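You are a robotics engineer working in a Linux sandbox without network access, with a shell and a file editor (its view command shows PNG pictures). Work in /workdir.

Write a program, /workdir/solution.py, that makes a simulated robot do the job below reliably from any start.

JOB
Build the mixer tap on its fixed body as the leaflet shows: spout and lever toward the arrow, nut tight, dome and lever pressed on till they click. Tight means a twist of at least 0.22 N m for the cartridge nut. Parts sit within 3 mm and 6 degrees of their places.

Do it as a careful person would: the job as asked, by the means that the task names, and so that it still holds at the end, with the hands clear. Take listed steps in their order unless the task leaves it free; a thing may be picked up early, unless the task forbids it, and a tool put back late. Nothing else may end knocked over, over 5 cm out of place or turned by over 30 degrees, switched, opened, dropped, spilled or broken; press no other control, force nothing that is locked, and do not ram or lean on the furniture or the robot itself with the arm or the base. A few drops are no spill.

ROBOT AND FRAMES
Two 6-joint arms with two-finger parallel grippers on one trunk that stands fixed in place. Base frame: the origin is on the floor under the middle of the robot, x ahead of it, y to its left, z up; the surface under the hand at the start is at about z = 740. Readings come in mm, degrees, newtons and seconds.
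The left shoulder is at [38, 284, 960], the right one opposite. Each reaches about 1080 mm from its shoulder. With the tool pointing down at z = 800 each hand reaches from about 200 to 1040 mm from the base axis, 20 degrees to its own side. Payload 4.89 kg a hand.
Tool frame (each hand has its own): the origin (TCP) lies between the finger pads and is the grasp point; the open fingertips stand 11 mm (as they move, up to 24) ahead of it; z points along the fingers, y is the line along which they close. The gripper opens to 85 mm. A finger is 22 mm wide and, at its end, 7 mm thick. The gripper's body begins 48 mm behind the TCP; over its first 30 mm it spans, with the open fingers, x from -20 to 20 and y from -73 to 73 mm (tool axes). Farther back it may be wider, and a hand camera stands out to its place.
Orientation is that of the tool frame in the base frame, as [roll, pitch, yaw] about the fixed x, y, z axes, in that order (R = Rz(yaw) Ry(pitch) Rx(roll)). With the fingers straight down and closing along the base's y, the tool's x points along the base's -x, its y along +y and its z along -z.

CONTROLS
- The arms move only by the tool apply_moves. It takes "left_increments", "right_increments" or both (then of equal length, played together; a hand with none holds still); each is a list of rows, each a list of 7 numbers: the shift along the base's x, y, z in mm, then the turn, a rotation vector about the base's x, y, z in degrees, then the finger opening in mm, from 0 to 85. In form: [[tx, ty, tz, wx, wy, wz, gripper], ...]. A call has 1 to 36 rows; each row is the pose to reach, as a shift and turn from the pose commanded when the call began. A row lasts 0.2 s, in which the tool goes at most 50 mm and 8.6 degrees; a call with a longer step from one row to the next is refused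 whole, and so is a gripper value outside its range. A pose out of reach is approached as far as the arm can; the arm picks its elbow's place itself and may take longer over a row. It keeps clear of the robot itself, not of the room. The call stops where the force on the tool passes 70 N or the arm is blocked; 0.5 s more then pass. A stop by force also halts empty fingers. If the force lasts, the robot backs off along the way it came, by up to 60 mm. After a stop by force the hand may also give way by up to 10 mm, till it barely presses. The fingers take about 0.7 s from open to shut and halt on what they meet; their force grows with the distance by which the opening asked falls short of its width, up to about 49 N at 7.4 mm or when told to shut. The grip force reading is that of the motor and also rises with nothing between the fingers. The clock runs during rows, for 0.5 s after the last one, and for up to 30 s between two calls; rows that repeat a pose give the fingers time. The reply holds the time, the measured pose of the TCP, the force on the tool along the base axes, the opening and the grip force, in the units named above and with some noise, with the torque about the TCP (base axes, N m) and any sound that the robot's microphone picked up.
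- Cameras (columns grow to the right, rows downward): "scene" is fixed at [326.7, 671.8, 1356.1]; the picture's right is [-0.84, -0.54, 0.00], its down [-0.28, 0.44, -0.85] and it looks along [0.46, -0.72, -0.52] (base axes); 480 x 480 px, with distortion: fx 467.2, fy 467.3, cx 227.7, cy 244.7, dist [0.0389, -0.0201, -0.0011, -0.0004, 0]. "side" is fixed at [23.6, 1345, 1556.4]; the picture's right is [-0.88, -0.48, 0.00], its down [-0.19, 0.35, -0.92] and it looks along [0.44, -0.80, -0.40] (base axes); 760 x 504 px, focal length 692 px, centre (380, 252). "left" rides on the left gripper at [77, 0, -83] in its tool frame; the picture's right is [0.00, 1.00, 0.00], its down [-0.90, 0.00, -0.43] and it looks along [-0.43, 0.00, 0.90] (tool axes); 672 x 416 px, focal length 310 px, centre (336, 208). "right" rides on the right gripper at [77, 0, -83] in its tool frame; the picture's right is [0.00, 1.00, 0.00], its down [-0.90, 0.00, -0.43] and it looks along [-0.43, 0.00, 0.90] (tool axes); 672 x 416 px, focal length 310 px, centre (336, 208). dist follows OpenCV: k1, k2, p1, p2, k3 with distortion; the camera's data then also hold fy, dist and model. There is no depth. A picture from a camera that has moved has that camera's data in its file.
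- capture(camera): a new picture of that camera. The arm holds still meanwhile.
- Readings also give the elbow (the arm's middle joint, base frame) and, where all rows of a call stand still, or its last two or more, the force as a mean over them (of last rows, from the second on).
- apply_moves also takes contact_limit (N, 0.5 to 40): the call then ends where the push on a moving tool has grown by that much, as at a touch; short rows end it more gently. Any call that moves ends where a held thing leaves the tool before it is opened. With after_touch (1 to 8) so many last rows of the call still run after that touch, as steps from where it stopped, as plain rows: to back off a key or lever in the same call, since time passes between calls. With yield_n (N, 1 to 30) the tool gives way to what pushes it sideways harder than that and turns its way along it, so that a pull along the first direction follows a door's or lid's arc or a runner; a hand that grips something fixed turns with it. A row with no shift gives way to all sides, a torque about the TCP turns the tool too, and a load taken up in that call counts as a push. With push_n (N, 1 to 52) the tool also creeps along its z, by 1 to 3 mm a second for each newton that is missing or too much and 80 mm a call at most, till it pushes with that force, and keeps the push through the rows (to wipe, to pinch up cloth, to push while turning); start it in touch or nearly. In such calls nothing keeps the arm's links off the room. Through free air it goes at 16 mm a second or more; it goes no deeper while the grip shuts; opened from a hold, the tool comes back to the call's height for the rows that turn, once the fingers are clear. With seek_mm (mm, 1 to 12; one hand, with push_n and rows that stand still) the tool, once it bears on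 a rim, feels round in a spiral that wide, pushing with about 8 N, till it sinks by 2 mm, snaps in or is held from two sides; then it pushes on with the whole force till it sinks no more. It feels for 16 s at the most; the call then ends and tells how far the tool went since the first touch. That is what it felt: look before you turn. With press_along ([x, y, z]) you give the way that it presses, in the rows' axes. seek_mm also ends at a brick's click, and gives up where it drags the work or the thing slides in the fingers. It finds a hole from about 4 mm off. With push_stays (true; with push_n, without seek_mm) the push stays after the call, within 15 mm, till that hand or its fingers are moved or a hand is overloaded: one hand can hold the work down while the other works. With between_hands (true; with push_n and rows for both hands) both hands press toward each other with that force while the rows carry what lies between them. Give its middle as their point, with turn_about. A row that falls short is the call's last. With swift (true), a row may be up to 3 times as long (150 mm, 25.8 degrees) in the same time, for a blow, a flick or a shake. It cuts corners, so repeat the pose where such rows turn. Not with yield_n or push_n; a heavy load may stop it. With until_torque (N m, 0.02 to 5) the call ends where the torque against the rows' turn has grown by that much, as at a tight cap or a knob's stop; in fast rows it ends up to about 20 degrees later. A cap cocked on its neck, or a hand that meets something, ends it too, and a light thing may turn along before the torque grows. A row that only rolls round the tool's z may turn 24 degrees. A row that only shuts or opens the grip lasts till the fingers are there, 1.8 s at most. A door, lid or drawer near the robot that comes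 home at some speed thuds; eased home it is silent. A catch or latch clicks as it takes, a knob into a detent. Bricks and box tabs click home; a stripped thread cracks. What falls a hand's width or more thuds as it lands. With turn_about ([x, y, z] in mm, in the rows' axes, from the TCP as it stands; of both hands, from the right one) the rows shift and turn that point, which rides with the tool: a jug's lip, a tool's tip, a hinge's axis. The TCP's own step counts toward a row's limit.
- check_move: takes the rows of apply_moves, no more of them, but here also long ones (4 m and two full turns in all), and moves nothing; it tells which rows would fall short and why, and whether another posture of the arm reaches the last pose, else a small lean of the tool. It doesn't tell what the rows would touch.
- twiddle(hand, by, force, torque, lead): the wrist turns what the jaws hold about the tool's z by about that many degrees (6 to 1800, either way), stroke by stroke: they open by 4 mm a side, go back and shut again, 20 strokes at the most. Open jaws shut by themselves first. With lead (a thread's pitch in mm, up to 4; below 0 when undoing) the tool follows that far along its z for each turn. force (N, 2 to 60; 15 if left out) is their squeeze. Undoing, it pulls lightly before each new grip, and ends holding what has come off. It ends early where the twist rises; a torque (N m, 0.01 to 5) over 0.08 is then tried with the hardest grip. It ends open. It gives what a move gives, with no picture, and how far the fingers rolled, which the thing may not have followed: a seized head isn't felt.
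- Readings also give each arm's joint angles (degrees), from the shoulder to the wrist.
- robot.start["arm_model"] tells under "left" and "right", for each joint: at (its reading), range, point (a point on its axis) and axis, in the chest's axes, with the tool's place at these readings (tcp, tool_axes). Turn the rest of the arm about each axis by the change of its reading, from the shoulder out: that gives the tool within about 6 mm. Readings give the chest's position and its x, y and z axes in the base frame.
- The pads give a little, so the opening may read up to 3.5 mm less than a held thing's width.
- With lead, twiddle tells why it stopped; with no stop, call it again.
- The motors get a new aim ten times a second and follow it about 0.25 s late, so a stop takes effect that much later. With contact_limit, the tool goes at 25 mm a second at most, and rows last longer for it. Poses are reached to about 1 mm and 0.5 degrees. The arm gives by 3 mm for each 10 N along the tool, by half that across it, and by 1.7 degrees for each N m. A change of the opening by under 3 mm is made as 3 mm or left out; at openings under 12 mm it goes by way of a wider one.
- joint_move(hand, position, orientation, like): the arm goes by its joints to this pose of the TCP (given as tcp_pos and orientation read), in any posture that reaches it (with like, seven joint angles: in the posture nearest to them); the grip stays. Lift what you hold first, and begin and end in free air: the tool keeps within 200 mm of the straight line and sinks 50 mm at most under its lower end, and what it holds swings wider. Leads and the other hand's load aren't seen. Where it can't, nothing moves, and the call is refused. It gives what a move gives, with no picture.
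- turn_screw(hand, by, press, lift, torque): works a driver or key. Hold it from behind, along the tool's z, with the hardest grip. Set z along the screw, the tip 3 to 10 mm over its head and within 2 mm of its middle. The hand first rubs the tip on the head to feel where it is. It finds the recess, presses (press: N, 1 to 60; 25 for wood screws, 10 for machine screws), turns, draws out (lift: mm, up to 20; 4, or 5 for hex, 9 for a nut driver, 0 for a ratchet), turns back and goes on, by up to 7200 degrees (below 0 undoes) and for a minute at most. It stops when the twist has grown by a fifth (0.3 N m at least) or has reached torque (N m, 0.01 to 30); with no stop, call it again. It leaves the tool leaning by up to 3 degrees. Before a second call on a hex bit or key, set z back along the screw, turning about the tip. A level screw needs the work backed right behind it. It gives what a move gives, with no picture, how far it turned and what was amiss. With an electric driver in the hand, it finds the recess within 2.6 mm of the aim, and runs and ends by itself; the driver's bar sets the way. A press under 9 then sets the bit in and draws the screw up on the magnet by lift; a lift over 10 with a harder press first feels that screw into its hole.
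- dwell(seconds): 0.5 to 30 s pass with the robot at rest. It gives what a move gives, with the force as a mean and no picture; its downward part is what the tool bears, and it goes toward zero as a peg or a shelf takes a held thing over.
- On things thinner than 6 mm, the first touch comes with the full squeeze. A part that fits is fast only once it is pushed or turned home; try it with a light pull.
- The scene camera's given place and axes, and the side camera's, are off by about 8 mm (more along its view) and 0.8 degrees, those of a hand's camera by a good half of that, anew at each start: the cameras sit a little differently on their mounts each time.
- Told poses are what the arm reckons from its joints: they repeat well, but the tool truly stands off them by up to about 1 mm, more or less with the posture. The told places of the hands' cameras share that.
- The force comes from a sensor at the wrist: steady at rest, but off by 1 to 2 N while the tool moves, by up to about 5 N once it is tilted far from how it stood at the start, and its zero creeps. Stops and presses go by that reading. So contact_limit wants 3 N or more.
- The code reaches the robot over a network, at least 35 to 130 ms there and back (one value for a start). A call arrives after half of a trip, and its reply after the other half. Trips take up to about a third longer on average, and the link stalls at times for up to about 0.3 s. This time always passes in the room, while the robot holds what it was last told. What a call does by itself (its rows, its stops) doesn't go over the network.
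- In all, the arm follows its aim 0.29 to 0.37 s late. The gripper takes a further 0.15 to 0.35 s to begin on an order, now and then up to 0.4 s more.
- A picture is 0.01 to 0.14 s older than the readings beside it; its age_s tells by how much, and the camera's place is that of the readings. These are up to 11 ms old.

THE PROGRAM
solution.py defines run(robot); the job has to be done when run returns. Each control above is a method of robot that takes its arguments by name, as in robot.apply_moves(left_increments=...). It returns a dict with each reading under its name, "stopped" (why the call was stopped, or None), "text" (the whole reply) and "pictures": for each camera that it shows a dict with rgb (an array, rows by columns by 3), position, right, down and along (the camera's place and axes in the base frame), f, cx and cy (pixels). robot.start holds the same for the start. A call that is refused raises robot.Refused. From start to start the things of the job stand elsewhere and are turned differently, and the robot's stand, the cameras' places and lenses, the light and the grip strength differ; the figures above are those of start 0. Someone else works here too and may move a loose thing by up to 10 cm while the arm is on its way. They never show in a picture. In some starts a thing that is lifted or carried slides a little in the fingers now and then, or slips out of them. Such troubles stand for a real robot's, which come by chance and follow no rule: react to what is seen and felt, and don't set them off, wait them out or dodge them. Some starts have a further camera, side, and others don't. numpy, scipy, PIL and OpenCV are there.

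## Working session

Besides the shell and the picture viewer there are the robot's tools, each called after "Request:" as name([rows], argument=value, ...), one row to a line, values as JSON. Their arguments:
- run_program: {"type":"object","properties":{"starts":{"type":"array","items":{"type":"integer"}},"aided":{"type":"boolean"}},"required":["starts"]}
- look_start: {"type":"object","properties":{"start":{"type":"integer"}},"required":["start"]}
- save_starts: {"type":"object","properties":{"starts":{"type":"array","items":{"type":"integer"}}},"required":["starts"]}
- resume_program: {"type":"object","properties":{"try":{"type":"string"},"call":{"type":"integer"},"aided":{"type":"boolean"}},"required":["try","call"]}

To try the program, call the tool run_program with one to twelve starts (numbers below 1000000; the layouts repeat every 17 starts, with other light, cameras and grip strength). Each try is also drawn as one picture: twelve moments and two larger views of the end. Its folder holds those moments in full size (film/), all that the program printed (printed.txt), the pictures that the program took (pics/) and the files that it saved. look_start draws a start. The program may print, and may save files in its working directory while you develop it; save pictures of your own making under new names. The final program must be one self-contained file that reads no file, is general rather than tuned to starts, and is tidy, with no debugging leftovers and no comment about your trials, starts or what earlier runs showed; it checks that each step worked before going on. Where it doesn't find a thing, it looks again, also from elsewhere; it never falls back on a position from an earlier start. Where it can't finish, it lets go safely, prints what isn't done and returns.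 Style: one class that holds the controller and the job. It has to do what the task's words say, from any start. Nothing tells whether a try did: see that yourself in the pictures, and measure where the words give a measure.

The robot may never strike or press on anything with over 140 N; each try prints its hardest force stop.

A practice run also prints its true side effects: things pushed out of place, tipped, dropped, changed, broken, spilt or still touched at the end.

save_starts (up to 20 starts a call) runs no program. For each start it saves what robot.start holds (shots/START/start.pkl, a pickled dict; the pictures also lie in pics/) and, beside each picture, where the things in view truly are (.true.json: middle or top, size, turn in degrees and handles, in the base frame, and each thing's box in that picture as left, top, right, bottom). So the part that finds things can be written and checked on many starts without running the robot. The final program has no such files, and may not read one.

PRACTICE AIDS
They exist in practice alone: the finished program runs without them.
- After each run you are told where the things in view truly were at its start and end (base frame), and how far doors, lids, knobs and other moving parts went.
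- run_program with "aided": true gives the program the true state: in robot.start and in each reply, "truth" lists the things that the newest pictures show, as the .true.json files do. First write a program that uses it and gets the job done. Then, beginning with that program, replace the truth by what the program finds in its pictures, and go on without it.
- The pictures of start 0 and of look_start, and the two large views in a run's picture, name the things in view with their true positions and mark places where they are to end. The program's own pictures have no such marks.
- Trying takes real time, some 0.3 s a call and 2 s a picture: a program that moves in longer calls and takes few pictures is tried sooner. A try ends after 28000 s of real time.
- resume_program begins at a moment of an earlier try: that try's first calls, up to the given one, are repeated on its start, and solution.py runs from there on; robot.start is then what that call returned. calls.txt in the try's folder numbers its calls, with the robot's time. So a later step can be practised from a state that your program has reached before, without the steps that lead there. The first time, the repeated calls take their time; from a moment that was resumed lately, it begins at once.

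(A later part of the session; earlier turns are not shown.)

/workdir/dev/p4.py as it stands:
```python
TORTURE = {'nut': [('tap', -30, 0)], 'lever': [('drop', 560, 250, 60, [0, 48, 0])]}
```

```bash
cd /workdir/dev && wc -l p1.py p1b.py p2.py p3.py p4.py && cat p1.py
```

```text
  580 p1.py
  132 p1b.py
  570 p2.py
   92 p3.py
    1 p4.py
 1375 total
"""Builds the mixer tap on its fixed body.

The hand cameras are calibrated on the grain of the table, and things are found by matching shapes to
their pictures. The left hand mounts the parts in the leaflet's order. What it cannot take from
straight above is first carried to a free place by the hand that reaches it best.
Lengths are in mm, angles in degrees, and a pose is a 4 x 4 matrix.
"""
import collections
import contextlib
import functools
import itertools

import cv2
import numpy as np
from numpy.linalg import inv
from scipy.ndimage import distance_transform_edt
from scipy.spatial.transform import Rotation

X, Y, Z = np.eye(3)
DOWN = np.diag([-1., 1., -1.])
PALE, BRASS, BLUE, RED, WOOD = range(5)


# Frames

def turn(vector):
    return Rotation.from_rotvec(np.array(vector, float), degrees=True).as_matrix()


def rotvec(matrix):
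    return Rotation.from_matrix(matrix).as_rotvec(degrees=True)


def size(v):
    return np.linalg.norm(v, axis=-1)


def unit(v):
    return v / (size(v)[..., None] + 1e-12)


def heading(v):
    return np.degrees(np.arctan2(v[1], v[0]))


def wrap(angle):
    return (angle + 180) % 360 - 180


def pose(at=(0, 0, 0), axes=np.eye(3)):
    T = np.eye(4)
    T[:3, :3], T[:3, 3] = axes, at
    return T


def pointing_down(at, yaw=0., lean=0.):
    return pose(at, turn(yaw * Z) @ turn(-lean * Y) @ DOWN)


def place(T, points):
    return np.asarray(points) @ T[:3, :3].T + T[:3, 3]


def local(T, points):
    return (points - T[:3, 3]) @ T[:3, :3]


def nudged(T, step):
    return pose(T[:3, 3] + step[:3], turn(step[3:]) @ T[:3, :3])


def raised(T, height):
    return pose(height * Z) @ T


def step_to(T, goal):
    return np.r_[goal[:3, 3] - T[:3, 3], rotvec(goal[:3, :3] @ T[:3, :3].T)]


def tilt_of(T):
    return np.degrees(np.arccos(np.clip(T[2, 2], -1, 1)))


def lean_of(T):
    return 180 - tilt_of(T)


# Shapes: lists of turned solids and boxes

def lathe(outer, inner=(), T=np.eye(4), colour=PALE, sides=0):
    """A turned solid from its outer and inner profile, each a rising list of (radius, height)."""
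    return dict(T=T, outer=np.array(outer, float), inner=np.reshape(inner, (-1, 2)), colour=colour, sides=sides)


def ring(r, bore, height, bevel, lead):
    return lathe([(r - bevel, 0), (r, bevel), (r, height - bevel), (r - bevel, height)],
                 [(bore + lead, 0), (bore, lead), (bore, height - lead), (bore + lead, height)])


def box(low, high, T=np.eye(4), colour=PALE):
    return dict(T=T @ pose(np.add(low, high) / 2), half=np.abs(np.subtract(high, low)) / 2, colour=colour)


def moved(shape, T):
    return [dict(solid, T=T @ solid['T']) for solid in shape]


def distance(shape, points):
    """Rough distance from points to a shape; negative inside."""
    best = np.full(points.shape[:-1], 1e3)
    for solid in shape:
        x, y, z = np.moveaxis(local(solid['T'], points), -1, 0)
        if 'half' in solid:
            d = functools.reduce(np.maximum, [np.abs(v) - half for v, half in zip((x, y, z), solid['half'])])
        else:
            r, outer, inner = np.hypot(x, y), solid['outer'], solid['inner']
            if solid['sides']:
                half = np.pi / solid['sides']
                r = r * np.cos(np.arctan2(y, x) % (2 * half) - half) / np.cos(half)
            d = np.maximum(np.maximum(outer[0, 1] - z, z - outer[-1, 1]), r - np.interp(z, outer[:, 1], outer[:, 0]))
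            if len(inner):
                d = np.maximum(d, np.interp(z, inner[:, 1], inner[:, 0], left=-99, right=-99) - r)
        best = np.minimum(best, d)
    return best


def circle(r, z, n):
    a = np.arange(n) * 2 * np.pi / n
    return np.stack([r * np.cos(a), r * np.sin(a), np.full(n, float(z))], 1)


def line(a, b, gap):
    a, b = np.array(a, float), np.array(b, float)
    n = max(1, int(size(b - a) / gap))
    return a + (np.arange(n)[:, None] + .5) / n * (b - a), np.tile(unit(b - a), (n, 1))


def outline(shape, gap, eye=1e4 * Z + X):
    """Points and directions along the edges of a shape and along its silhouettes as seen from eye."""
    found = []
    for solid in shape:
        curves = []
        if 'half' in solid:
            for k, u, v in itertools.product(range(3), (-1, 1), (-1, 1)):
                curves.append(line(*[np.roll([end, u, v], k) * solid['half'] for end in (-1, 1)], gap))
        else:
            for r, z in np.vstack([solid['outer'], solid['inner']]):
                points = circle(r, z, solid['sides'] or int(6.3 * r / gap) + 1)
                if solid['sides']:
                    curves += [line(a, b, gap) for a, b in zip(points, np.roll(points, 1, 0))]
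                else:
                    curves.append((points, unit(np.cross(Z, points))))
            e = local(solid['T'], eye)
            for (r0, z0), (r1, z1) in zip(solid['outer'], solid['outer'][1:]):
                cosine = (r0 + (r1 - r0) * (e[2] - z0) / (z1 - z0 + 1e-9)) / (size(e[:2]) + 1e-9)
                if z1 - z0 > gap and abs(cosine) < 1 and not solid['sides']:
                    for a in np.arctan2(e[1], e[0]) + np.array([-1, 1]) * np.arccos(cosine):
                        out = np.cos(a) * X + np.sin(a) * Y
                        curves.append(line(r0 * out + z0 * Z, r1 * out + z1 * Z, gap))
        points, along = map(np.vstack, zip(*curves))
        found.append((place(solid['T'], points), along @ solid['T'][:3, :3].T))
    return tuple(map(np.vstack, zip(*found)))


def skin(shape, gap):
    """Points all over the surface of a shape."""
    found = []
    for solid in shape:
        if 'half' in solid:
            spans = [np.linspace(-half, half, int(2 * half / gap) + 2) for half in solid['half']]
            faces = [np.meshgrid(*[span[[0, -1]] if j == k else span for j, span in enumerate(spans)]) for k in range(3)]
            points = [np.reshape(face, (3, -1)).T for face in faces]
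        else:
            outer, inner = solid['outer'], solid['inner']
            loop = np.vstack([outer, inner[::-1] if len(inner) else outer[[-1, 0]] * (0, 1), outer[:1]])
            profile = np.vstack([outer] + [line(a, b, gap)[0] for a, b in zip(loop, loop[1:])])
            points = [circle(r, z, int(6.3 * r / gap) + 1) for r, z in profile]
        found.append(place(solid['T'], np.vstack(points)))
    return np.vstack(found)


def ray_clear(points, eye, shape, steps=np.cumsum(np.linspace(.4, 4, 56))):
    """Whether the line of sight through each point misses the shape at these steps toward the eye."""
    rays = points[:, None] + unit(eye - points)[:, None] * np.array(steps)[:, None]
    return distance(shape, rays).min(1) > -.08


# The robot

SIDE = {'left': 1, 'right': -1}
CAMERA = pose((77, 0, -83), np.array([[0, 1, 0], [-.9023, 0, -.4311], [-.4311, 0, .9023]]).T)
HAND_BODY = [box((-20, -35, -80), (20, 35, -48)), lathe([(42, -260), (42, -140), (38, -78)]),
             box((-58, -25, -118), (-30, 25, -78)), box((35, -20, -122), (106, 20, -68))]
FINGER = ((11, 0, 7, 0, 37.5), (8, 7, 13, 12, 42), (14, 1, 21, 40, 56), (19, 2, 31, 56, 90))
STRETCH, ROLL = 800., 165.


def tip(opening):
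    """How far the fingertips stand ahead of the TCP."""
    return np.sqrt(57.5 ** 2 - (opening / 2 - 5.7) ** 2) - 33.2


def fingers(opening):
    y, z = opening / 2, tip(opening)
    return [box((-x, side * (y + y0), z - back), (x, side * (y + y1), z - front))
            for x, y0, y1, front, back in FINGER for side in (1, -1)]


@functools.cache
def hand_skin(opening):
    """Points on the fingers and on the rest of the hand, in the tool's frame."""
    return skin(fingers(opening), 3), skin(HAND_BODY, 8)


def posture(hand, T):
    """For a tool pose: the bearing of the arm, whether it gets there, and the middles of wrist and forearm."""
    side, root = SIDE[hand], np.array([60, 420 * SIDE[hand], 960])
    head = T[:3, 3] - 242 * T[:3, 2]
    bearing = heading(head - root) + side * np.degrees(np.arcsin(min(134 / size((head - root)[:2]), 1)))
    across = turn(bearing * Z) @ Y
    ahead = unit(np.cross(T[:3, 2], across))
    wrist = head - 100 * ahead
    joint = wrist + side * 127 * across
    reached = 280 < size(joint - root) < STRETCH and abs(heading(-ahead @ T[:3, :3])) < ROLL
    return bearing, reached, np.array([wrist] + [joint + k * (unit(root - joint) + .2 * Z) for k in (0, 70, 140, 210)])


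def yaw_of(T):
    return heading(-T[:3, 0])


def route(hand, start, goal, gap=40):
    """Tool poses from start to goal, turning the way round that the wrist allows."""
    ends = []
    for T in (start, goal):
        bearing = posture(hand, T)[0]
        lean = rotvec(T[:3, :3] @ DOWN @ turn(-yaw_of(T) * Z))
        ends.append(np.r_[T[:3, 3], lean, bearing + wrap(yaw_of(T) - bearing)])
    step = ends[1] - ends[0]
    count = int(max(size(step[:3]) / gap, (size(step[3:6]) + abs(step[6])) / 7.5)) + 1
    return [pose(v[:3], turn(v[3:6]) @ turn(v[6] * Z) @ DOWN) for v in np.linspace(*ends, count + 1)]


# The job

TABLE, RAILS, BLOCK_TOP, PEG_BOARD = 740., 761., 778., 758.
BODY = [lathe([(21, 0), (21, 79), (20.2, 80)], [(18.2, 45), (18.2, 80)], colour=BRASS)]
BLOCK = [box((-70, -65, -38), (130, 65, 0))]
BRACKETS = [box((-102, -16, -38), (162, 16, -33))]
PEG = [lathe([(20, 18), (20, 69), (19, 70)], colour=WOOD), box((-45, -45, 0), (155, 45, 18), colour=WOOD)]
LEAFLET = [box((0, -215, -60), (300, 215, 0), pose(axes=turn(-63 * Y)))]
REST = [box((-125, -43, -21), (125, 43, -11))] + [box((-115, y - 3.5, -11), (115, y + 3.5, 0)) for y in (-14, 14)]

RING, BASE_RING = [ring(27, 21.4, 3.6, .2, .3)], [ring(29, 21.3, 8.1, .6, .9)]
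TUBE = pose((26, 0, 20.3), turn(67 * Y))
SPOUT = [ring(26.5, 21.1, 50.1, .4, .9), lathe([(11, 0), (11, 151)], T=TUBE),
         lathe([(13.5, 57), (13.5, 90), (11, 92)], T=pose((172, 0, 0)))]
CARTRIDGE = [lathe([(17, 0), (17.5, .5), (17.5, 38)], colour=BLUE), lathe([(11, 38), (11, 51), (10, 52)]),
             box((-4.5, -4.5, 52), (4.5, 4.5, 70)), box((17, -2.6, 25.5), (20.2, 2.6, 36))]
NUT = [lathe([(24.4, 0), (24.4, 16)], [(22.3, 0), (22.3, 12.8), (11.7, 12.8), (11.7, 16)], colour=BRASS, sides=12)]
DOME = [lathe([(28.5, 0), (28.5, 16.2), (26.3, 24.1), (13.4, 28.5)], [(25, 0), (25, 21.5), (13.4, 21.5), (13.4, 28.5)])]
LEVER = [lathe([(22.2, 0), (22.2, 19), (19, 24.5)]), box((0, -8.5, -7), (92, 8.5, 0), pose((19, 0, 23.5), turn(-9 * Y))),
         *[lathe([(2.7, 24.5), (2.7, 24.6)], T=pose(y * Y), colour=colour) for y, colour in ((4, RED), (-4, BLUE))]]
NUT_TORQUE, NUT_LEAD = .35, 1.5
PRESSED = {'dome': (30, 28), 'lever': (14, 24.5)}  # the opening to press with, and the height of the part's top

LEANS = (0, 8, -8, 16, -16, 24, -24, 32, -32, 40, -40, 48, -48)
STEEPEST = 53


def grips(width, tips, yaws, leans=LEANS, T=np.eye(4), depth=0, cost=lambda yaw: 0):
    """Ways to take a solid across its axis, as (cost, width, tool pose). Tips are heights of the fingertips
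    on the axis, the best first. Leaning, the fingers bear near their lower corner."""
    found = []
    for (rank, height), yaw, lean in itertools.product(enumerate(tips), yaws, leans):
        along = np.clip(lean / 2, -6, 6) * (depth == 0)
        spot = pointing_down((height + (11 - abs(along)) * abs(np.sin(np.radians(lean)))) * Z, yaw, lean)
        found.append((20 * rank + cost(yaw), width, T @ spot @ pose((-along, 0, depth - tip(width)))))
    return found


def either_way_up(width, tips, yaws, height, **options):
    return (grips(width, tips, yaws, **options)
            + grips(width, tips[:1], yaws, T=pose(height * Z, turn(180 * X)), **options))


def tipped(pitch, roll=0, spin=0):
    return turn(pitch * Y) @ turn(roll * X) @ turn(spin * Z)


# lies: the ways in which a part rests on the table, the upright one first; tumbles: all the ways in which it may
# have fallen; period: the turn after which it looks the same; width: that of the grip with which it is mounted;
# seat: the height of its foot over that of the body; proud: how far above this it first bears;
# aim: its yaw from the arrow, if that matters.
Part = collections.namedtuple('Part', 'shape grips lies tumbles period width seat proud aim', defaults=(0, None))
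ALL_ROUND = range(0, 360, 10)
SIDEWISE = [side + yaw for side in (90, 270) for yaw in range(-30, 31, 10)]
TILTS = [tipped(0, roll) for roll in range(0, 181, 15)]
ROLLS = [tipped(pitch, roll) for pitch in range(-32, 33, 8) for roll in range(0, 360, 30)]
ON_EDGE = [tipped(0, 90, spin) for spin in range(15, 360, 30)]
SLIP_RING = Part(RING, grips(53, (-3, .3), ALL_ROUND), [tipped(0)], TILTS[:6], 0, 53, 8)
PARTS = {
    'base ring': SLIP_RING._replace(shape=BASE_RING, grips=grips(57, (-3, .8), ALL_ROUND), width=57, seat=0),
    'lower slip ring': SLIP_RING,
    'spout': Part(SPOUT, grips(53, (36.2,), SIDEWISE, cost=lambda yaw: abs(wrap(2 * yaw - 180)) / 4)
                  + grips(22, (45, 25, 70), range(0, 360, 15), (90, -90, 67, -67), TUBE, depth=5),
                  [tipped(18.4), tipped(4, 90), tipped(4, -90)], [R @ tipped(20) for R in ROLLS], 360, 53, 12, 0, 0),
    'upper slip ring': SLIP_RING._replace(seat=62),
    'cartridge': Part(CARTRIDGE, grips(9, (53.5,), range(0, 360, 90), (0,)) + grips(36, (14, 22), ALL_ROUND),
                      [tipped(0)], TILTS[:10], 360, 9, 44, 19, 90),
    'nut': Part(NUT, either_way_up(49, (2.5, 6), range(15, 360, 30), 16), [tipped(0)] + ON_EDGE, TILTS, 30, 49, 70, 6),
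    'dome': Part(DOME, either_way_up(56, (3,), range(15, 360, 15), 18), [tipped(0)] + ON_EDGE, TILTS, 0, 56, 67, 1),
    'lever': Part(LEVER, either_way_up(43.6, (3,), ALL_ROUND, 19, cost=lambda yaw: abs(wrap(2 * yaw)) / 8),
                  [tipped(0), tipped(7, 90), tipped(7, -90)], ROLLS, 360, 43.6, 96.5, 1, 0),
}

# Where the hands wait, and from where they look over the table: (x, y, z, yaw, lean).
PARKED = {'left': (480, 480, 1030), 'right': (480, -450, 1030)}
SURVEY = {
    'right': [(560, -160, 1000, 0, 0), (700, -20, 1000, -90, 0), (790, -160, 980, 0, 10), (720, -300, 1000, 90, 0),
              (640, -200, 920, 20, -20), (600, -200, 920, -20, 20)],
    'left': [(560, 460, 1000, 0, 0), (560, 140, 1000, 0, 0), (720, 120, 1000, 90, 0), (790, 140, 980, 0, 10),
             (810, 460, 980, 0, 10), (700, 680, 1000, -20, 0), (720, 560, 1000, -90, 0), (680, 300, 930, -20, -20),
             (620, 300, 930, 20, 20), (740, 300, 950, 140, 0), (740, 300, 950, -140, 0)],
}


# Pictures. A view holds a picture, its camera's pose T and a mask of what the fingers leave free.

def project(view, points):
    q = local(view['T'], points)
    return view['f'] * q[..., :2] / np.maximum(q[..., 2:], 1.) + view['centre']


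def on_plane(view, uv, z):
    rays = np.concatenate([(uv - view['centre']) / view['f'], np.ones_like(uv[..., :1])], -1) @ view['T'][:3, :3].T
    return view['T'][:3, 3] + rays * (z - view['T'][2, 3]) / rays[..., 2:]


def sample(image, uv, how=cv2.INTER_LINEAR):
    uv = uv.astype(np.float32)
    return cv2.remap(image, uv[..., 0], uv[..., 1], how)


def ramp(v, a, b):
    return np.clip((v - a) / (b - a), 0, 1)


def hues(rgb):
    r, g, b = np.moveaxis(np.log(cv2.GaussianBlur(rgb.astype(np.float32), (0, 0), .7) + 4), -1, 0)
    return np.stack([r - b, g - (r + b) / 2], -1)


def colour_maps(hue):
    """How pale, brass, blue and red each pixel is, from its hue against that of the table."""
    warm, green = hue[..., 0], hue[..., 1]
    return np.stack([ramp(warm, -.14, -.27) * ramp(warm, -.85, -.65), ramp(warm, .2, .45) * ramp(green, .08, .16),
                     ramp(warm, -.6, -.85), ramp(green, -.2, -.35)], -1).astype(np.float32)


def free_pixels(view, margin):
    free = np.full(view['image'].shape[:2], 255, np.uint8)
    for solid in view['fingers']:
        corners = project(view, place(solid['T'], np.array(list(itertools.product((-1, 1), repeat=3))) * solid['half']))
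        cv2.fillConvexPoly(free, cv2.convexHull(np.clip(corners, -4e3, 4e3).astype(np.int32)), 0)
    return cv2.erode(free, np.ones((2 * margin + 1,) * 2), borderValue=0)


def visible(view, points, shape):
    """Which points the view shows, with the fingers and this shape in the way."""
    uv = project(view, points)
    seen = (uv > 4).all(1) & (uv < np.array(view['free'].shape[::-1]) - 5).all(1)
    seen &= (sample(view['free'], uv[None])[0] > 250) | (local(view['tool'], points)[:, 2] < 30)
    seen[seen] = ray_clear(points[seen], view['T'][:3, 3], shape + view['fingers'])
    return seen


def nearest_edges(image, uv, normal, reach):
    """The offset in pixels along each normal to the most marked edge nearby, and its strength up to 1."""
    s = np.arange(-reach - 1.5, reach + 1.51, .5)
    spots, along = uv[:, None] + normal[:, None] * s[:, None], normal[:, None, ::-1] * (-1, 1)
    profile = sum(sample(image, spots + k * along, cv2.INTER_CUBIC) for k in (-1.2, 0, 1.2)) / 3
    slope = size(profile[:, 4:] + profile[:, 3:-1] - profile[:, 1:-3] - profile[:, :-4]) / 3
    s, a, b, c = s[3:-3], slope[:, :-2], slope[:, 1:-1], slope[:, 2:]
    merit = ((b >= a) & (b > c)) * np.sqrt(b) * np.exp(-(s / reach) ** 2)
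    best = np.arange(len(uv)), merit.argmax(1)
    offset = s[best[1]] + .25 * (a - c)[best] / np.minimum((a - 2 * b + c)[best], -1e-6)
    return offset * (merit[best] > 0), np.minimum(b[best] / .06, 1) * (merit[best] > 0)


def edge_rows(view, shape, T, reach, others):
    """For each visible edge point: how a step of the pose moves it, its offset, strength and weight."""
    eye, shape = view['T'][:3, 3], moved(shape, T)
    points, along = outline(shape, np.clip(size(eye - T[:3, 3]) / 70, 2, 4), eye)
    seen = visible(view, points, shape + others)
    if not seen.any():
        return np.zeros((0, 9))
    points, along = points[seen], along[seen]
    uv = project(view, points)
    normal = unit(project(view, points + .1 * along) - uv)[:, ::-1] * (1, -1)
    pull = np.stack([((project(view, points + .1 * e) - uv) * normal).sum(1) / .1 for e in np.eye(3)], 1)
    weight = np.where(ray_clear(points, eye, shape, (-.4, -1)), 1, .35)
    return np.column_stack([pull, np.radians(np.cross(points - T[:3, 3], pull)),
                            *nearest_edges(view['image'], uv, normal, reach), weight])


def fit(views, shape, T, slack, reaches=(6, 4, 2.5, 1.5, 1.5), others=()):
    """Moves a shape till its edges lie on those in the views. Gives the pose and the share that agree."""
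    start, stiff = T, 1 / np.array(slack, float)
    for reach in reaches:
        rows = np.vstack([np.zeros((0, 9))] + [edge_rows(view, shape, T, reach, list(others)) for view in views])
        if len(rows) < 20:
            return start, 0.
        J, (offset, strength, weight) = rows[:, :6], rows[:, 6:].T
        step = np.zeros(6)
        for scale in np.maximum(reach / np.arange(1, 5), .4):
            w = weight * strength / (1 + ((offset - J @ step) / scale) ** 2)
            step = np.linalg.lstsq(np.vstack([J * w[:, None], np.diag(stiff)]),
                                   np.r_[offset * w, stiff * step_to(T, start)], rcond=None)[0]
        T = nudged(T, step)
    return T, np.average(strength * np.exp(-((offset - J @ step) / .9) ** 2), weights=weight)


def best_views(views, shape, T, count=5):
    points = outline(moved(shape, T), 10)[0]
    worth = [visible(view, points, []).mean() ** 3 / size(view['T'][:3, 3] - T[:3, 3]) for view in views]
    return [views[k] for k in np.argsort(worth)[::-1][:count] if worth[k] > 0]


# Searching. The views are laid over each other on level slices, on which patterns are then moved about.

CELL, LEVEL = 2., 4.
CORNER, GRID = np.array([340., -500.]), (400, 680)
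CELLS = np.array([(i, j) for i in range(30, 365) for j in range(40 + i % 2, 650, 2)])


def cell_of(points):
    return tuple(np.clip(np.round((points[..., k] - CORNER[k]) / CELL).astype(int), 0, GRID[k] - 1) for k in (0, 1))


def height_map(shape):
    heights = np.full(GRID, TABLE, np.float32)
    if shape:
        points = skin(shape, 1.3)
        np.maximum.at(heights, cell_of(points), points[:, 2].astype(np.float32))
    return heights


def widened(heights, margin):
    return cv2.dilate(heights, cv2.getStructuringElement(cv2.MORPH_ELLIPSE, (2 * round(margin / CELL) + 1,) * 2))


def level_slice(views, z):
    """Per cell at height z: the four colours, and the doubled direction of an edge as cosine and sine."""
    total, seen = np.zeros((*GRID, 6), np.float32), np.full(GRID, .2, np.float32)
    i, j = (v.astype(np.float32) for v in np.ogrid[:GRID[0], :GRID[1]])
    for view in views:
        R, eye = view['T'][:3, :3], view['T'][:3, 3]
        K = np.array([[view['f'], 0, view['centre'][0]], [0, view['f'], view['centre'][1]], [0, 0, 1]])
        H = (K @ R.T @ np.c_[CELL * Y, CELL * X, np.r_[CORNER, z] - eye]).astype(np.float32)
        flat = functools.partial(cv2.warpPerspective, M=H, dsize=GRID[::-1], flags=cv2.WARP_INVERSE_MAP | 1)
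        depth = H[2, 0] * j + H[2, 1] * i + H[2, 2]
        weight = (flat(view['free']) > 254) * (depth > 0) * (300 / np.maximum(depth, 300)) ** 3
        weight = cv2.erode(weight, np.ones((3, 3)))
        image = flat(cv2.GaussianBlur(view['image'], (0, 0), .3 * CELL * view['f'] / max(eye[2] - z, 60)))
        gx, gy = cv2.Sobel(image, -1, 0, 1, scale=.25), cv2.Sobel(image, -1, 1, 0, scale=.25)
        xx, yy, xy = (cv2.transform(v, np.ones((1, 3))) for v in (gx * gx, gy * gy, gx * gy))
        power = xx + yy + .05 ** 2
        total += cv2.merge([flat(view['colours']), (xx - yy) / power, 2 * xy / power]) * weight[..., None]
        seen += weight
    return cv2.GaussianBlur(total / seen[..., None], (0, 0), .6)


def thinned(rows, n):
    return rows[np.random.default_rng(0).permutation(len(rows))[:n]]


def pattern(shape):
    """A shape as seen from above: colour marks (x, y, z, colour, weight) and edges (x, y, z, direction)."""
    points, along = outline(shape, 3)
    spans = [np.arange(a - pad, b + pad, 2.) for a, b, pad in zip(points.min(0), points.max(0), (12, 12, 1))]
    cells = np.stack(np.meshgrid(*spans, indexing='ij'), -1)
    top, colour = np.full(cells.shape[:2], -np.inf), np.full(cells.shape[:2], WOOD)
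    for solid in shape:
        z = np.where(distance([solid], cells) < .1, cells[..., 2], -np.inf).max(2)
        colour[z > top], top = solid['colour'], np.maximum(top, z)
    away, nearest = distance_transform_edt(np.isinf(top), return_indices=True)
    spots = np.dstack([cells[:, :, 0, :2], top[tuple(nearest)], colour[tuple(nearest)]])
    marks = [np.zeros((0, 5))]
    for zone, weight in ((away == 0, 1), ((away > 1.9) & (away < 5), -.7)):
        rows = thinned(spots[zone & (spots[..., 3] != WOOD)], 56)
        marks.append(np.c_[rows, np.full(len(rows), weight / max(len(rows), 1))])
    upper = (distance(shape, points + 3 * Z) > 1) & ray_clear(points, 1e4 * Z, shape) & (np.abs(along[:, 2]) < .7)
    return np.vstack(marks), thinned(np.c_[points, np.arctan2(along[:, 1], along[:, 0])][upper], 72)


def scan(slices, marks, edges, yaws, cells):
    """The best score of a pattern at each cell, and the yaw that gives it."""
    yaws, points = np.array(yaws, float), np.vstack([marks[:, :3], edges[:, :3], edges[:, :3]])
    channel = np.r_[marks[:, 3], np.full(len(edges), 4), np.full(len(edges), 5)].astype(int)
    a = 2 * (edges[:, 3:] + np.radians(yaws))
    weights = np.vstack([np.tile(marks[:, 4:], len(yaws)), -np.cos(a) / len(a), -np.sin(a) / len(a)]).astype(np.float32)
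    offsets = np.round(turn(np.outer(yaws, Z)) @ points.T / CELL).astype(int).T.swapaxes(1, 2) @ (GRID[1] * 6, 6, 0)
    index, score = cells @ (GRID[1] * 6, 6), np.zeros((len(yaws), len(cells)), np.float32)
    for z, offset, weight in zip(np.round(points[:, 2] / LEVEL) * LEVEL, offsets + channel[:, None], weights):
        score += weight[:, None] * slices(z).take(offset[:, None] + index, mode='clip')
    return score.max(0), yaws[score.argmax(0)]


def search(slices, shape, yaws, cells, count):
    """The likeliest places of a shape, as (score, shift and turn about the vertical)."""
    if len(yaws) > 8:
        rough = scan(slices, *pattern(shape[:1]), range(0, 360, 60 if tilt_of(shape[0]['T']) < 25 else 20), cells)[0]
        cells = cells[np.argsort(-rough)[:min(len(cells) // 20 + 20, 1500)]]
    score, yaw = scan(slices, *pattern(shape), yaws, cells)
    found = []
    for _ in range(count):
        k = score.argmax()
        found.append((score[k], pose((*CORNER + cells[k] * CELL, 0), turn(yaw[k] * Z))))
        score[size(cells - cells[k]) < 20 / CELL] = -9
    return found


# Calibration. Seen from several poses, the grain of the table has to fall on itself.

def grain_matches(views, middle, reach, patch=20):
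    """Patches of the table that two views share: (view a, view b, pixel in a, pixel in b, weights)."""
    xs = np.arange(-230., 230.)
    ground = np.stack(np.broadcast_arrays(middle[0] + xs[:, None], middle[1] + xs, TABLE), -1)
    flats, usable, found, edge = [], [], [], patch + reach
    for view in views:
        uv = project(view, ground)
        flat = np.log(sample(view['image'].mean(2), uv) + .05)
        flats.append(cv2.GaussianBlur(flat, (0, 0), 1) - cv2.GaussianBlur(flat, (0, 0), 4))
        usable.append(cv2.erode(sample(view['free'], uv), np.ones((2 * patch + 9,) * 2), borderValue=0) > 254)
    spots = list(itertools.product(range(edge, len(xs) - edge, 20), repeat=2))
    for (a, b), (i, j) in itertools.product(itertools.combinations(range(len(views)), 2), spots):
        if not (usable[a][i, j] and usable[b][i, j]):
            continue
        s = cv2.matchTemplate(flats[b][i - edge:i + edge + 1, j - edge:j + edge + 1],
                              flats[a][i - patch:i + patch + 1, j - patch:j + patch + 1], cv2.TM_CCOEFF_NORMED)
        _, peak, _, (v, u) = cv2.minMaxLoc(s)
        if peak < .6 or not (0 < u < 2 * reach and 0 < v < 2 * reach):
            continue
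        w = s[u - 1:u + 2, v - 1:v + 2]
        mixed = (w[2, 2] + w[0, 0] - w[0, 2] - w[2, 0]) / 4
        bend = -np.array([[w[2, 1] + w[0, 1] - 2 * peak, mixed], [mixed, w[1, 2] + w[1, 0] - 2 * peak]])
        if np.linalg.eigvalsh(bend)[0] > .004:
            shift = np.array([u, v]) - reach + np.linalg.solve(bend, [w[2, 1] - w[0, 1], w[1, 2] - w[1, 0]]) / 2
            found.append((a, b, project(views[a], ground[i, j]), project(views[b], ground[i, j] + (*shift, 0)),
                          np.linalg.cholesky(bend / np.trace(bend)).T))
    return found


def calibrate(views, mount):
    """The camera's pose on the hand, and the median mismatch in mm that is left."""
    def mounted(M):
        return [dict(view, T=view['tool'] @ M) for view in views]

    def mismatch(M):
        gaps = np.zeros((len(a), 3))
        for k, view in enumerate(mounted(M)):
            gaps[a == k] += on_plane(view, uv_a[a == k], TABLE)
            gaps[b == k] -= on_plane(view, uv_b[b == k], TABLE)
        return np.einsum('nij,nj->ni', weights, gaps[:, :2])

    middle = np.mean([on_plane(view, view['centre'] - (0, 60), TABLE) for view in views], 0)
    stiff = np.repeat([.05, .5], 3)
    for reach, scale in ((16, 1.), (4, .3)):
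        matches = grain_matches(mounted(mount), middle, reach)
        if len(matches) < 40:
            return mount, np.inf
        a, b, uv_a, uv_b, weights = map(np.array, zip(*matches))
        for spread in scale * np.array([8, 4, 2, 1, 1, 1, 1]):
            gaps = mismatch(mount)
            w = np.repeat((1 + (size(gaps) / spread) ** 2) ** -.75, 2)
            J = np.stack([(mismatch(nudged(mount, e * 1e-3)) - gaps).ravel() / 1e-3 for e in np.eye(6)], 1)
            mount = nudged(mount, np.linalg.lstsq(np.vstack([J * w[:, None], np.diag(stiff)]),
                                                  np.r_[-gaps.ravel() * w, stiff * step_to(mount, CAMERA)], rcond=None)[0])
    return mount, np.median(size(mismatch(mount)))
```

```bash
cd /workdir/dev && cat p1b.py
```

```text
# Finding the things

SPOUT_LIES = ((748, 18), (745, 10), (741, 2), (759, 2), (760, 22))
FLAT, FIRM, FREE = (3, 3, .05, .05, .05, 5), (2, 2, .3, .3, .3, 2), (4, 4, 4, 5, 5, 5)
SURE, LIKELY = .4, .15


def candidates(views, slices, shape, lies, yaws, slack=FLAT, count=4):
    """Poses of a shape as (merit, pose), best first. A lie is a height and tilt with the cells to try it at."""
    seeds = [(score, T @ lie) for lie, cells in lies if len(cells)
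             for score, T in search(slices, moved(shape, lie), yaws, cells, count)]
    found = []
    for score, T in sorted(seeds, key=lambda seed: -seed[0])[:count]:
        T, quality = fit(best_views(views, shape, T), shape, T, slack, (7, 5, 4, 3, 2, 1.5, 1.5))
        found.append((score * quality, T))
    return sorted(found, key=lambda entry: -entry[0])


def find_body(views, slices):
    """The pose of the body's foot, with x toward the red arrow."""
    merit, T = candidates(views, slices, BODY, [(pose(BLOCK_TOP * Z), CELLS)], [0])[0]
    red = sum(slices(BLOCK_TOP)[..., RED][cell_of(T[:3, 3] + circle(r, 0, 360))] for r in (106, 110, 114))
    red = np.convolve(np.r_[red[-4:], red, red[:4]], np.ones(9) / 27, 'valid')
    if merit < .1 or red.max() < .04:
        raise RuntimeError('the body and its arrow were not found')
    T = pose(T[:3, 3], turn(red.argmax() * Z))
    return fit(best_views(views, BLOCK, T), BLOCK, T, (.01, .01, .01, .01, .01, 5))[0]


def find_leaflet(views, slices):
    """The pose of the middle of the leaflet's lower edge: a pale slope with bare table before and beside it."""
    across = np.arange(-200, 201, 16)
    marks = [(x, y, TABLE + x * 1.96, PALE, 1) for x in (4, 10, 16) for y in across]
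    marks += [(-x, y, TABLE, PALE, -1) for x in (6, 14) for y in across]
    marks += [(x, y, TABLE + x * 1.96, PALE, -2) for x in (4, 10, 16) for y in (-236, -224, 224, 236)]
    score, yaw = scan(slices, np.array(marks, float), np.zeros((0, 4)), range(-24, 25, 2), CELLS)
    return pose((*CORNER + CELLS[score.argmax()] * CELL, TABLE), turn(yaw[score.argmax()] * Z))


def resting(shape, axes, ground=TABLE):
    """The pose of a shape that rests on the ground with these axes, its first solid over the origin."""
    middle = axes @ skin(shape[:1], 6).mean(0)
    return pose((-middle[0], -middle[1], ground - (skin(shape, 6) @ axes[2]).min()), axes)


def find_upright(views, slices, part, fixtures):
    """Poses of a part that stands as it is laid out."""
    ground = height_map(fixtures)[tuple(CELLS.T)]
    lies = [(pose(z * Z), CELLS[np.abs(ground - z) < 1]) for z in (TABLE, PEG_BOARD, BLOCK_TOP)]
    if part.shape is RING or part.shape is BASE_RING:
        lies.append((pose(RAILS * Z), CELLS[ground <= RAILS + 1]))
    if part.shape is SPOUT:
        lies = [(pose(z * Z, tipped(pitch)), CELLS) for z, pitch in SPOUT_LIES]
    return candidates(views, slices, part.shape, lies, range(0, part.period or 1, 4),
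                      FREE if part.shape is SPOUT else FLAT, 6)


def find_fallen(views, slices, part, fixtures, others):
    """Poses of a part that may lie anyhow, wherever its colour shows and no other part is."""
    colour = np.max([slices(z)[..., part.shape[0]['colour']] for z in TABLE + np.array([4, 20, 36, 52])], 0)
    spots = (cv2.GaussianBlur(colour, (0, 0), 8) - cv2.GaussianBlur(colour, (0, 0), 24))[tuple(CELLS.T)]
    ground, taken = height_map(fixtures)[tuple(CELLS.T)], widened(height_map(others), 10)[tuple(CELLS.T)] > TABLE
    spots[taken | (ground > BLOCK_TOP + 1)] = -1
    likely = (spots > np.sort(spots)[-6000]) | (np.abs(ground - BLOCK_TOP) < 1) & ~taken
    grounds = [(TABLE, likely)] + [(z, likely & (np.abs(ground - z) < 6)) for z in (PEG_BOARD, BLOCK_TOP)]
    lies = [(resting(part.shape, axes, z), CELLS[there]) for axes in part.tumbles for z, there in grounds]
    return candidates(views, slices, part.shape, lies, range(0, 360, 4 if len(part.shape) > 1 else 15), FREE, 16)


def lug_evidence(view, T):
    """In a view that faces it: how much less blue the place of the cartridge's lug is than the wall beside it."""
    spots = np.array([(x, y, z) for x, z in ((20.2, 28), (20.2, 31), (20.2, 34), (19, 36)) for y in (-1.2, 0, 1.2)])
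    lug, *beside = [sample(view['hues'], project(view, place(T, spots @ turn(yaw * Z))[None]))[0, :, 0].mean()
                    for yaw in (0, -24, 24)]
    return lug - max(beside)


def assign(offers, fixtures, body, least):
    """A place for each part from offers (merit, name, pose): the best that is taken up by nothing else."""
    places, taken = {}, moved(BODY, body)
    for merit, name, T in sorted(offers, key=lambda offer: -offer[0]):
        shape = moved(PARTS[name].shape, T)
        if (merit > least and name not in places and min(size((solid['T'] - T)[:2, 3]) for solid in taken) > 30
                and (distance(fixtures, skin(shape, 6)) < -4).mean() < .05):
            places[name], taken = T, taken + shape
    return places


def best_fit(views, shape, T, steps, slack, others, reaches=(6, 4, 2.5, 1.5, 1.5)):
    """The best of the fits that begin at these steps away from a pose."""
    fits = [fit(views, shape, nudged(T, np.array(step, float)), slack, reaches, others) for step in steps]
    return max(fits, key=lambda entry: entry[1])


# Planning

Plan = collections.namedtuple('Plan', 'cost hand width tool direct')
BACK = pose(-35 * Z)


def gap_under(points, heights):
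    return (points[:, 2] - heights[cell_of(points)]).min()


def landing(lies, width, grip):
    """The best of a part's lies in which the hand can set it down from this grip, as (cost, lie)."""
    spread, body = hand_skin(round(width) + 20)
    found = [(300 * (rank > 0) + lean_of(lie @ grip), lie) for rank, lie in enumerate(lies)
             if lean_of(lie @ grip) < STEEPEST and place(lie @ grip, spread)[:, 2].min() > TABLE
             and place(lie @ grip, body)[:, 2].min() > TABLE + 10]
    return min(found, key=lambda entry: entry[0], default=(np.inf, lies[0]))


def roomiest(plans, scene, part=()):
    """The cheapest plan that is in reach and leaves the hand room in the scene and round the part to take."""
    around = height_map(scene)
    maps = {margin: widened(around, margin) for margin in (2, 6, 10, 50)}
    ranked = [(plan.cost + extra, margin, plan) for plan in plans for margin, extra in ((10, 0), (6, 15), (2, 60))]
    for _, margin, plan in sorted(ranked, key=lambda entry: entry[0]):
        _, reached, arm = posture(plan.hand, plan.tool)
        if not (reached and posture(plan.hand, raised(plan.tool, 90))[1] and gap_under(arm, maps[50]) > 58):
            continue
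        shut = place(plan.tool, hand_skin(round(plan.width))[0])
        spread, body = (np.vstack([place(T, points) for T in (plan.tool, plan.tool @ BACK)])
                        for points in hand_skin(round(plan.width) + 20))
        if (gap_under(spread, maps[margin]) > -.5 and gap_under(body, maps[margin]) > 8
                and gap_under(shut, maps[max(margin - 4, 2)]) > (-.5 if part else -9)
                and distance(part, np.vstack([spread, body])).min() > 1):
            return plan
    raise RuntimeError('no hand has room')
```

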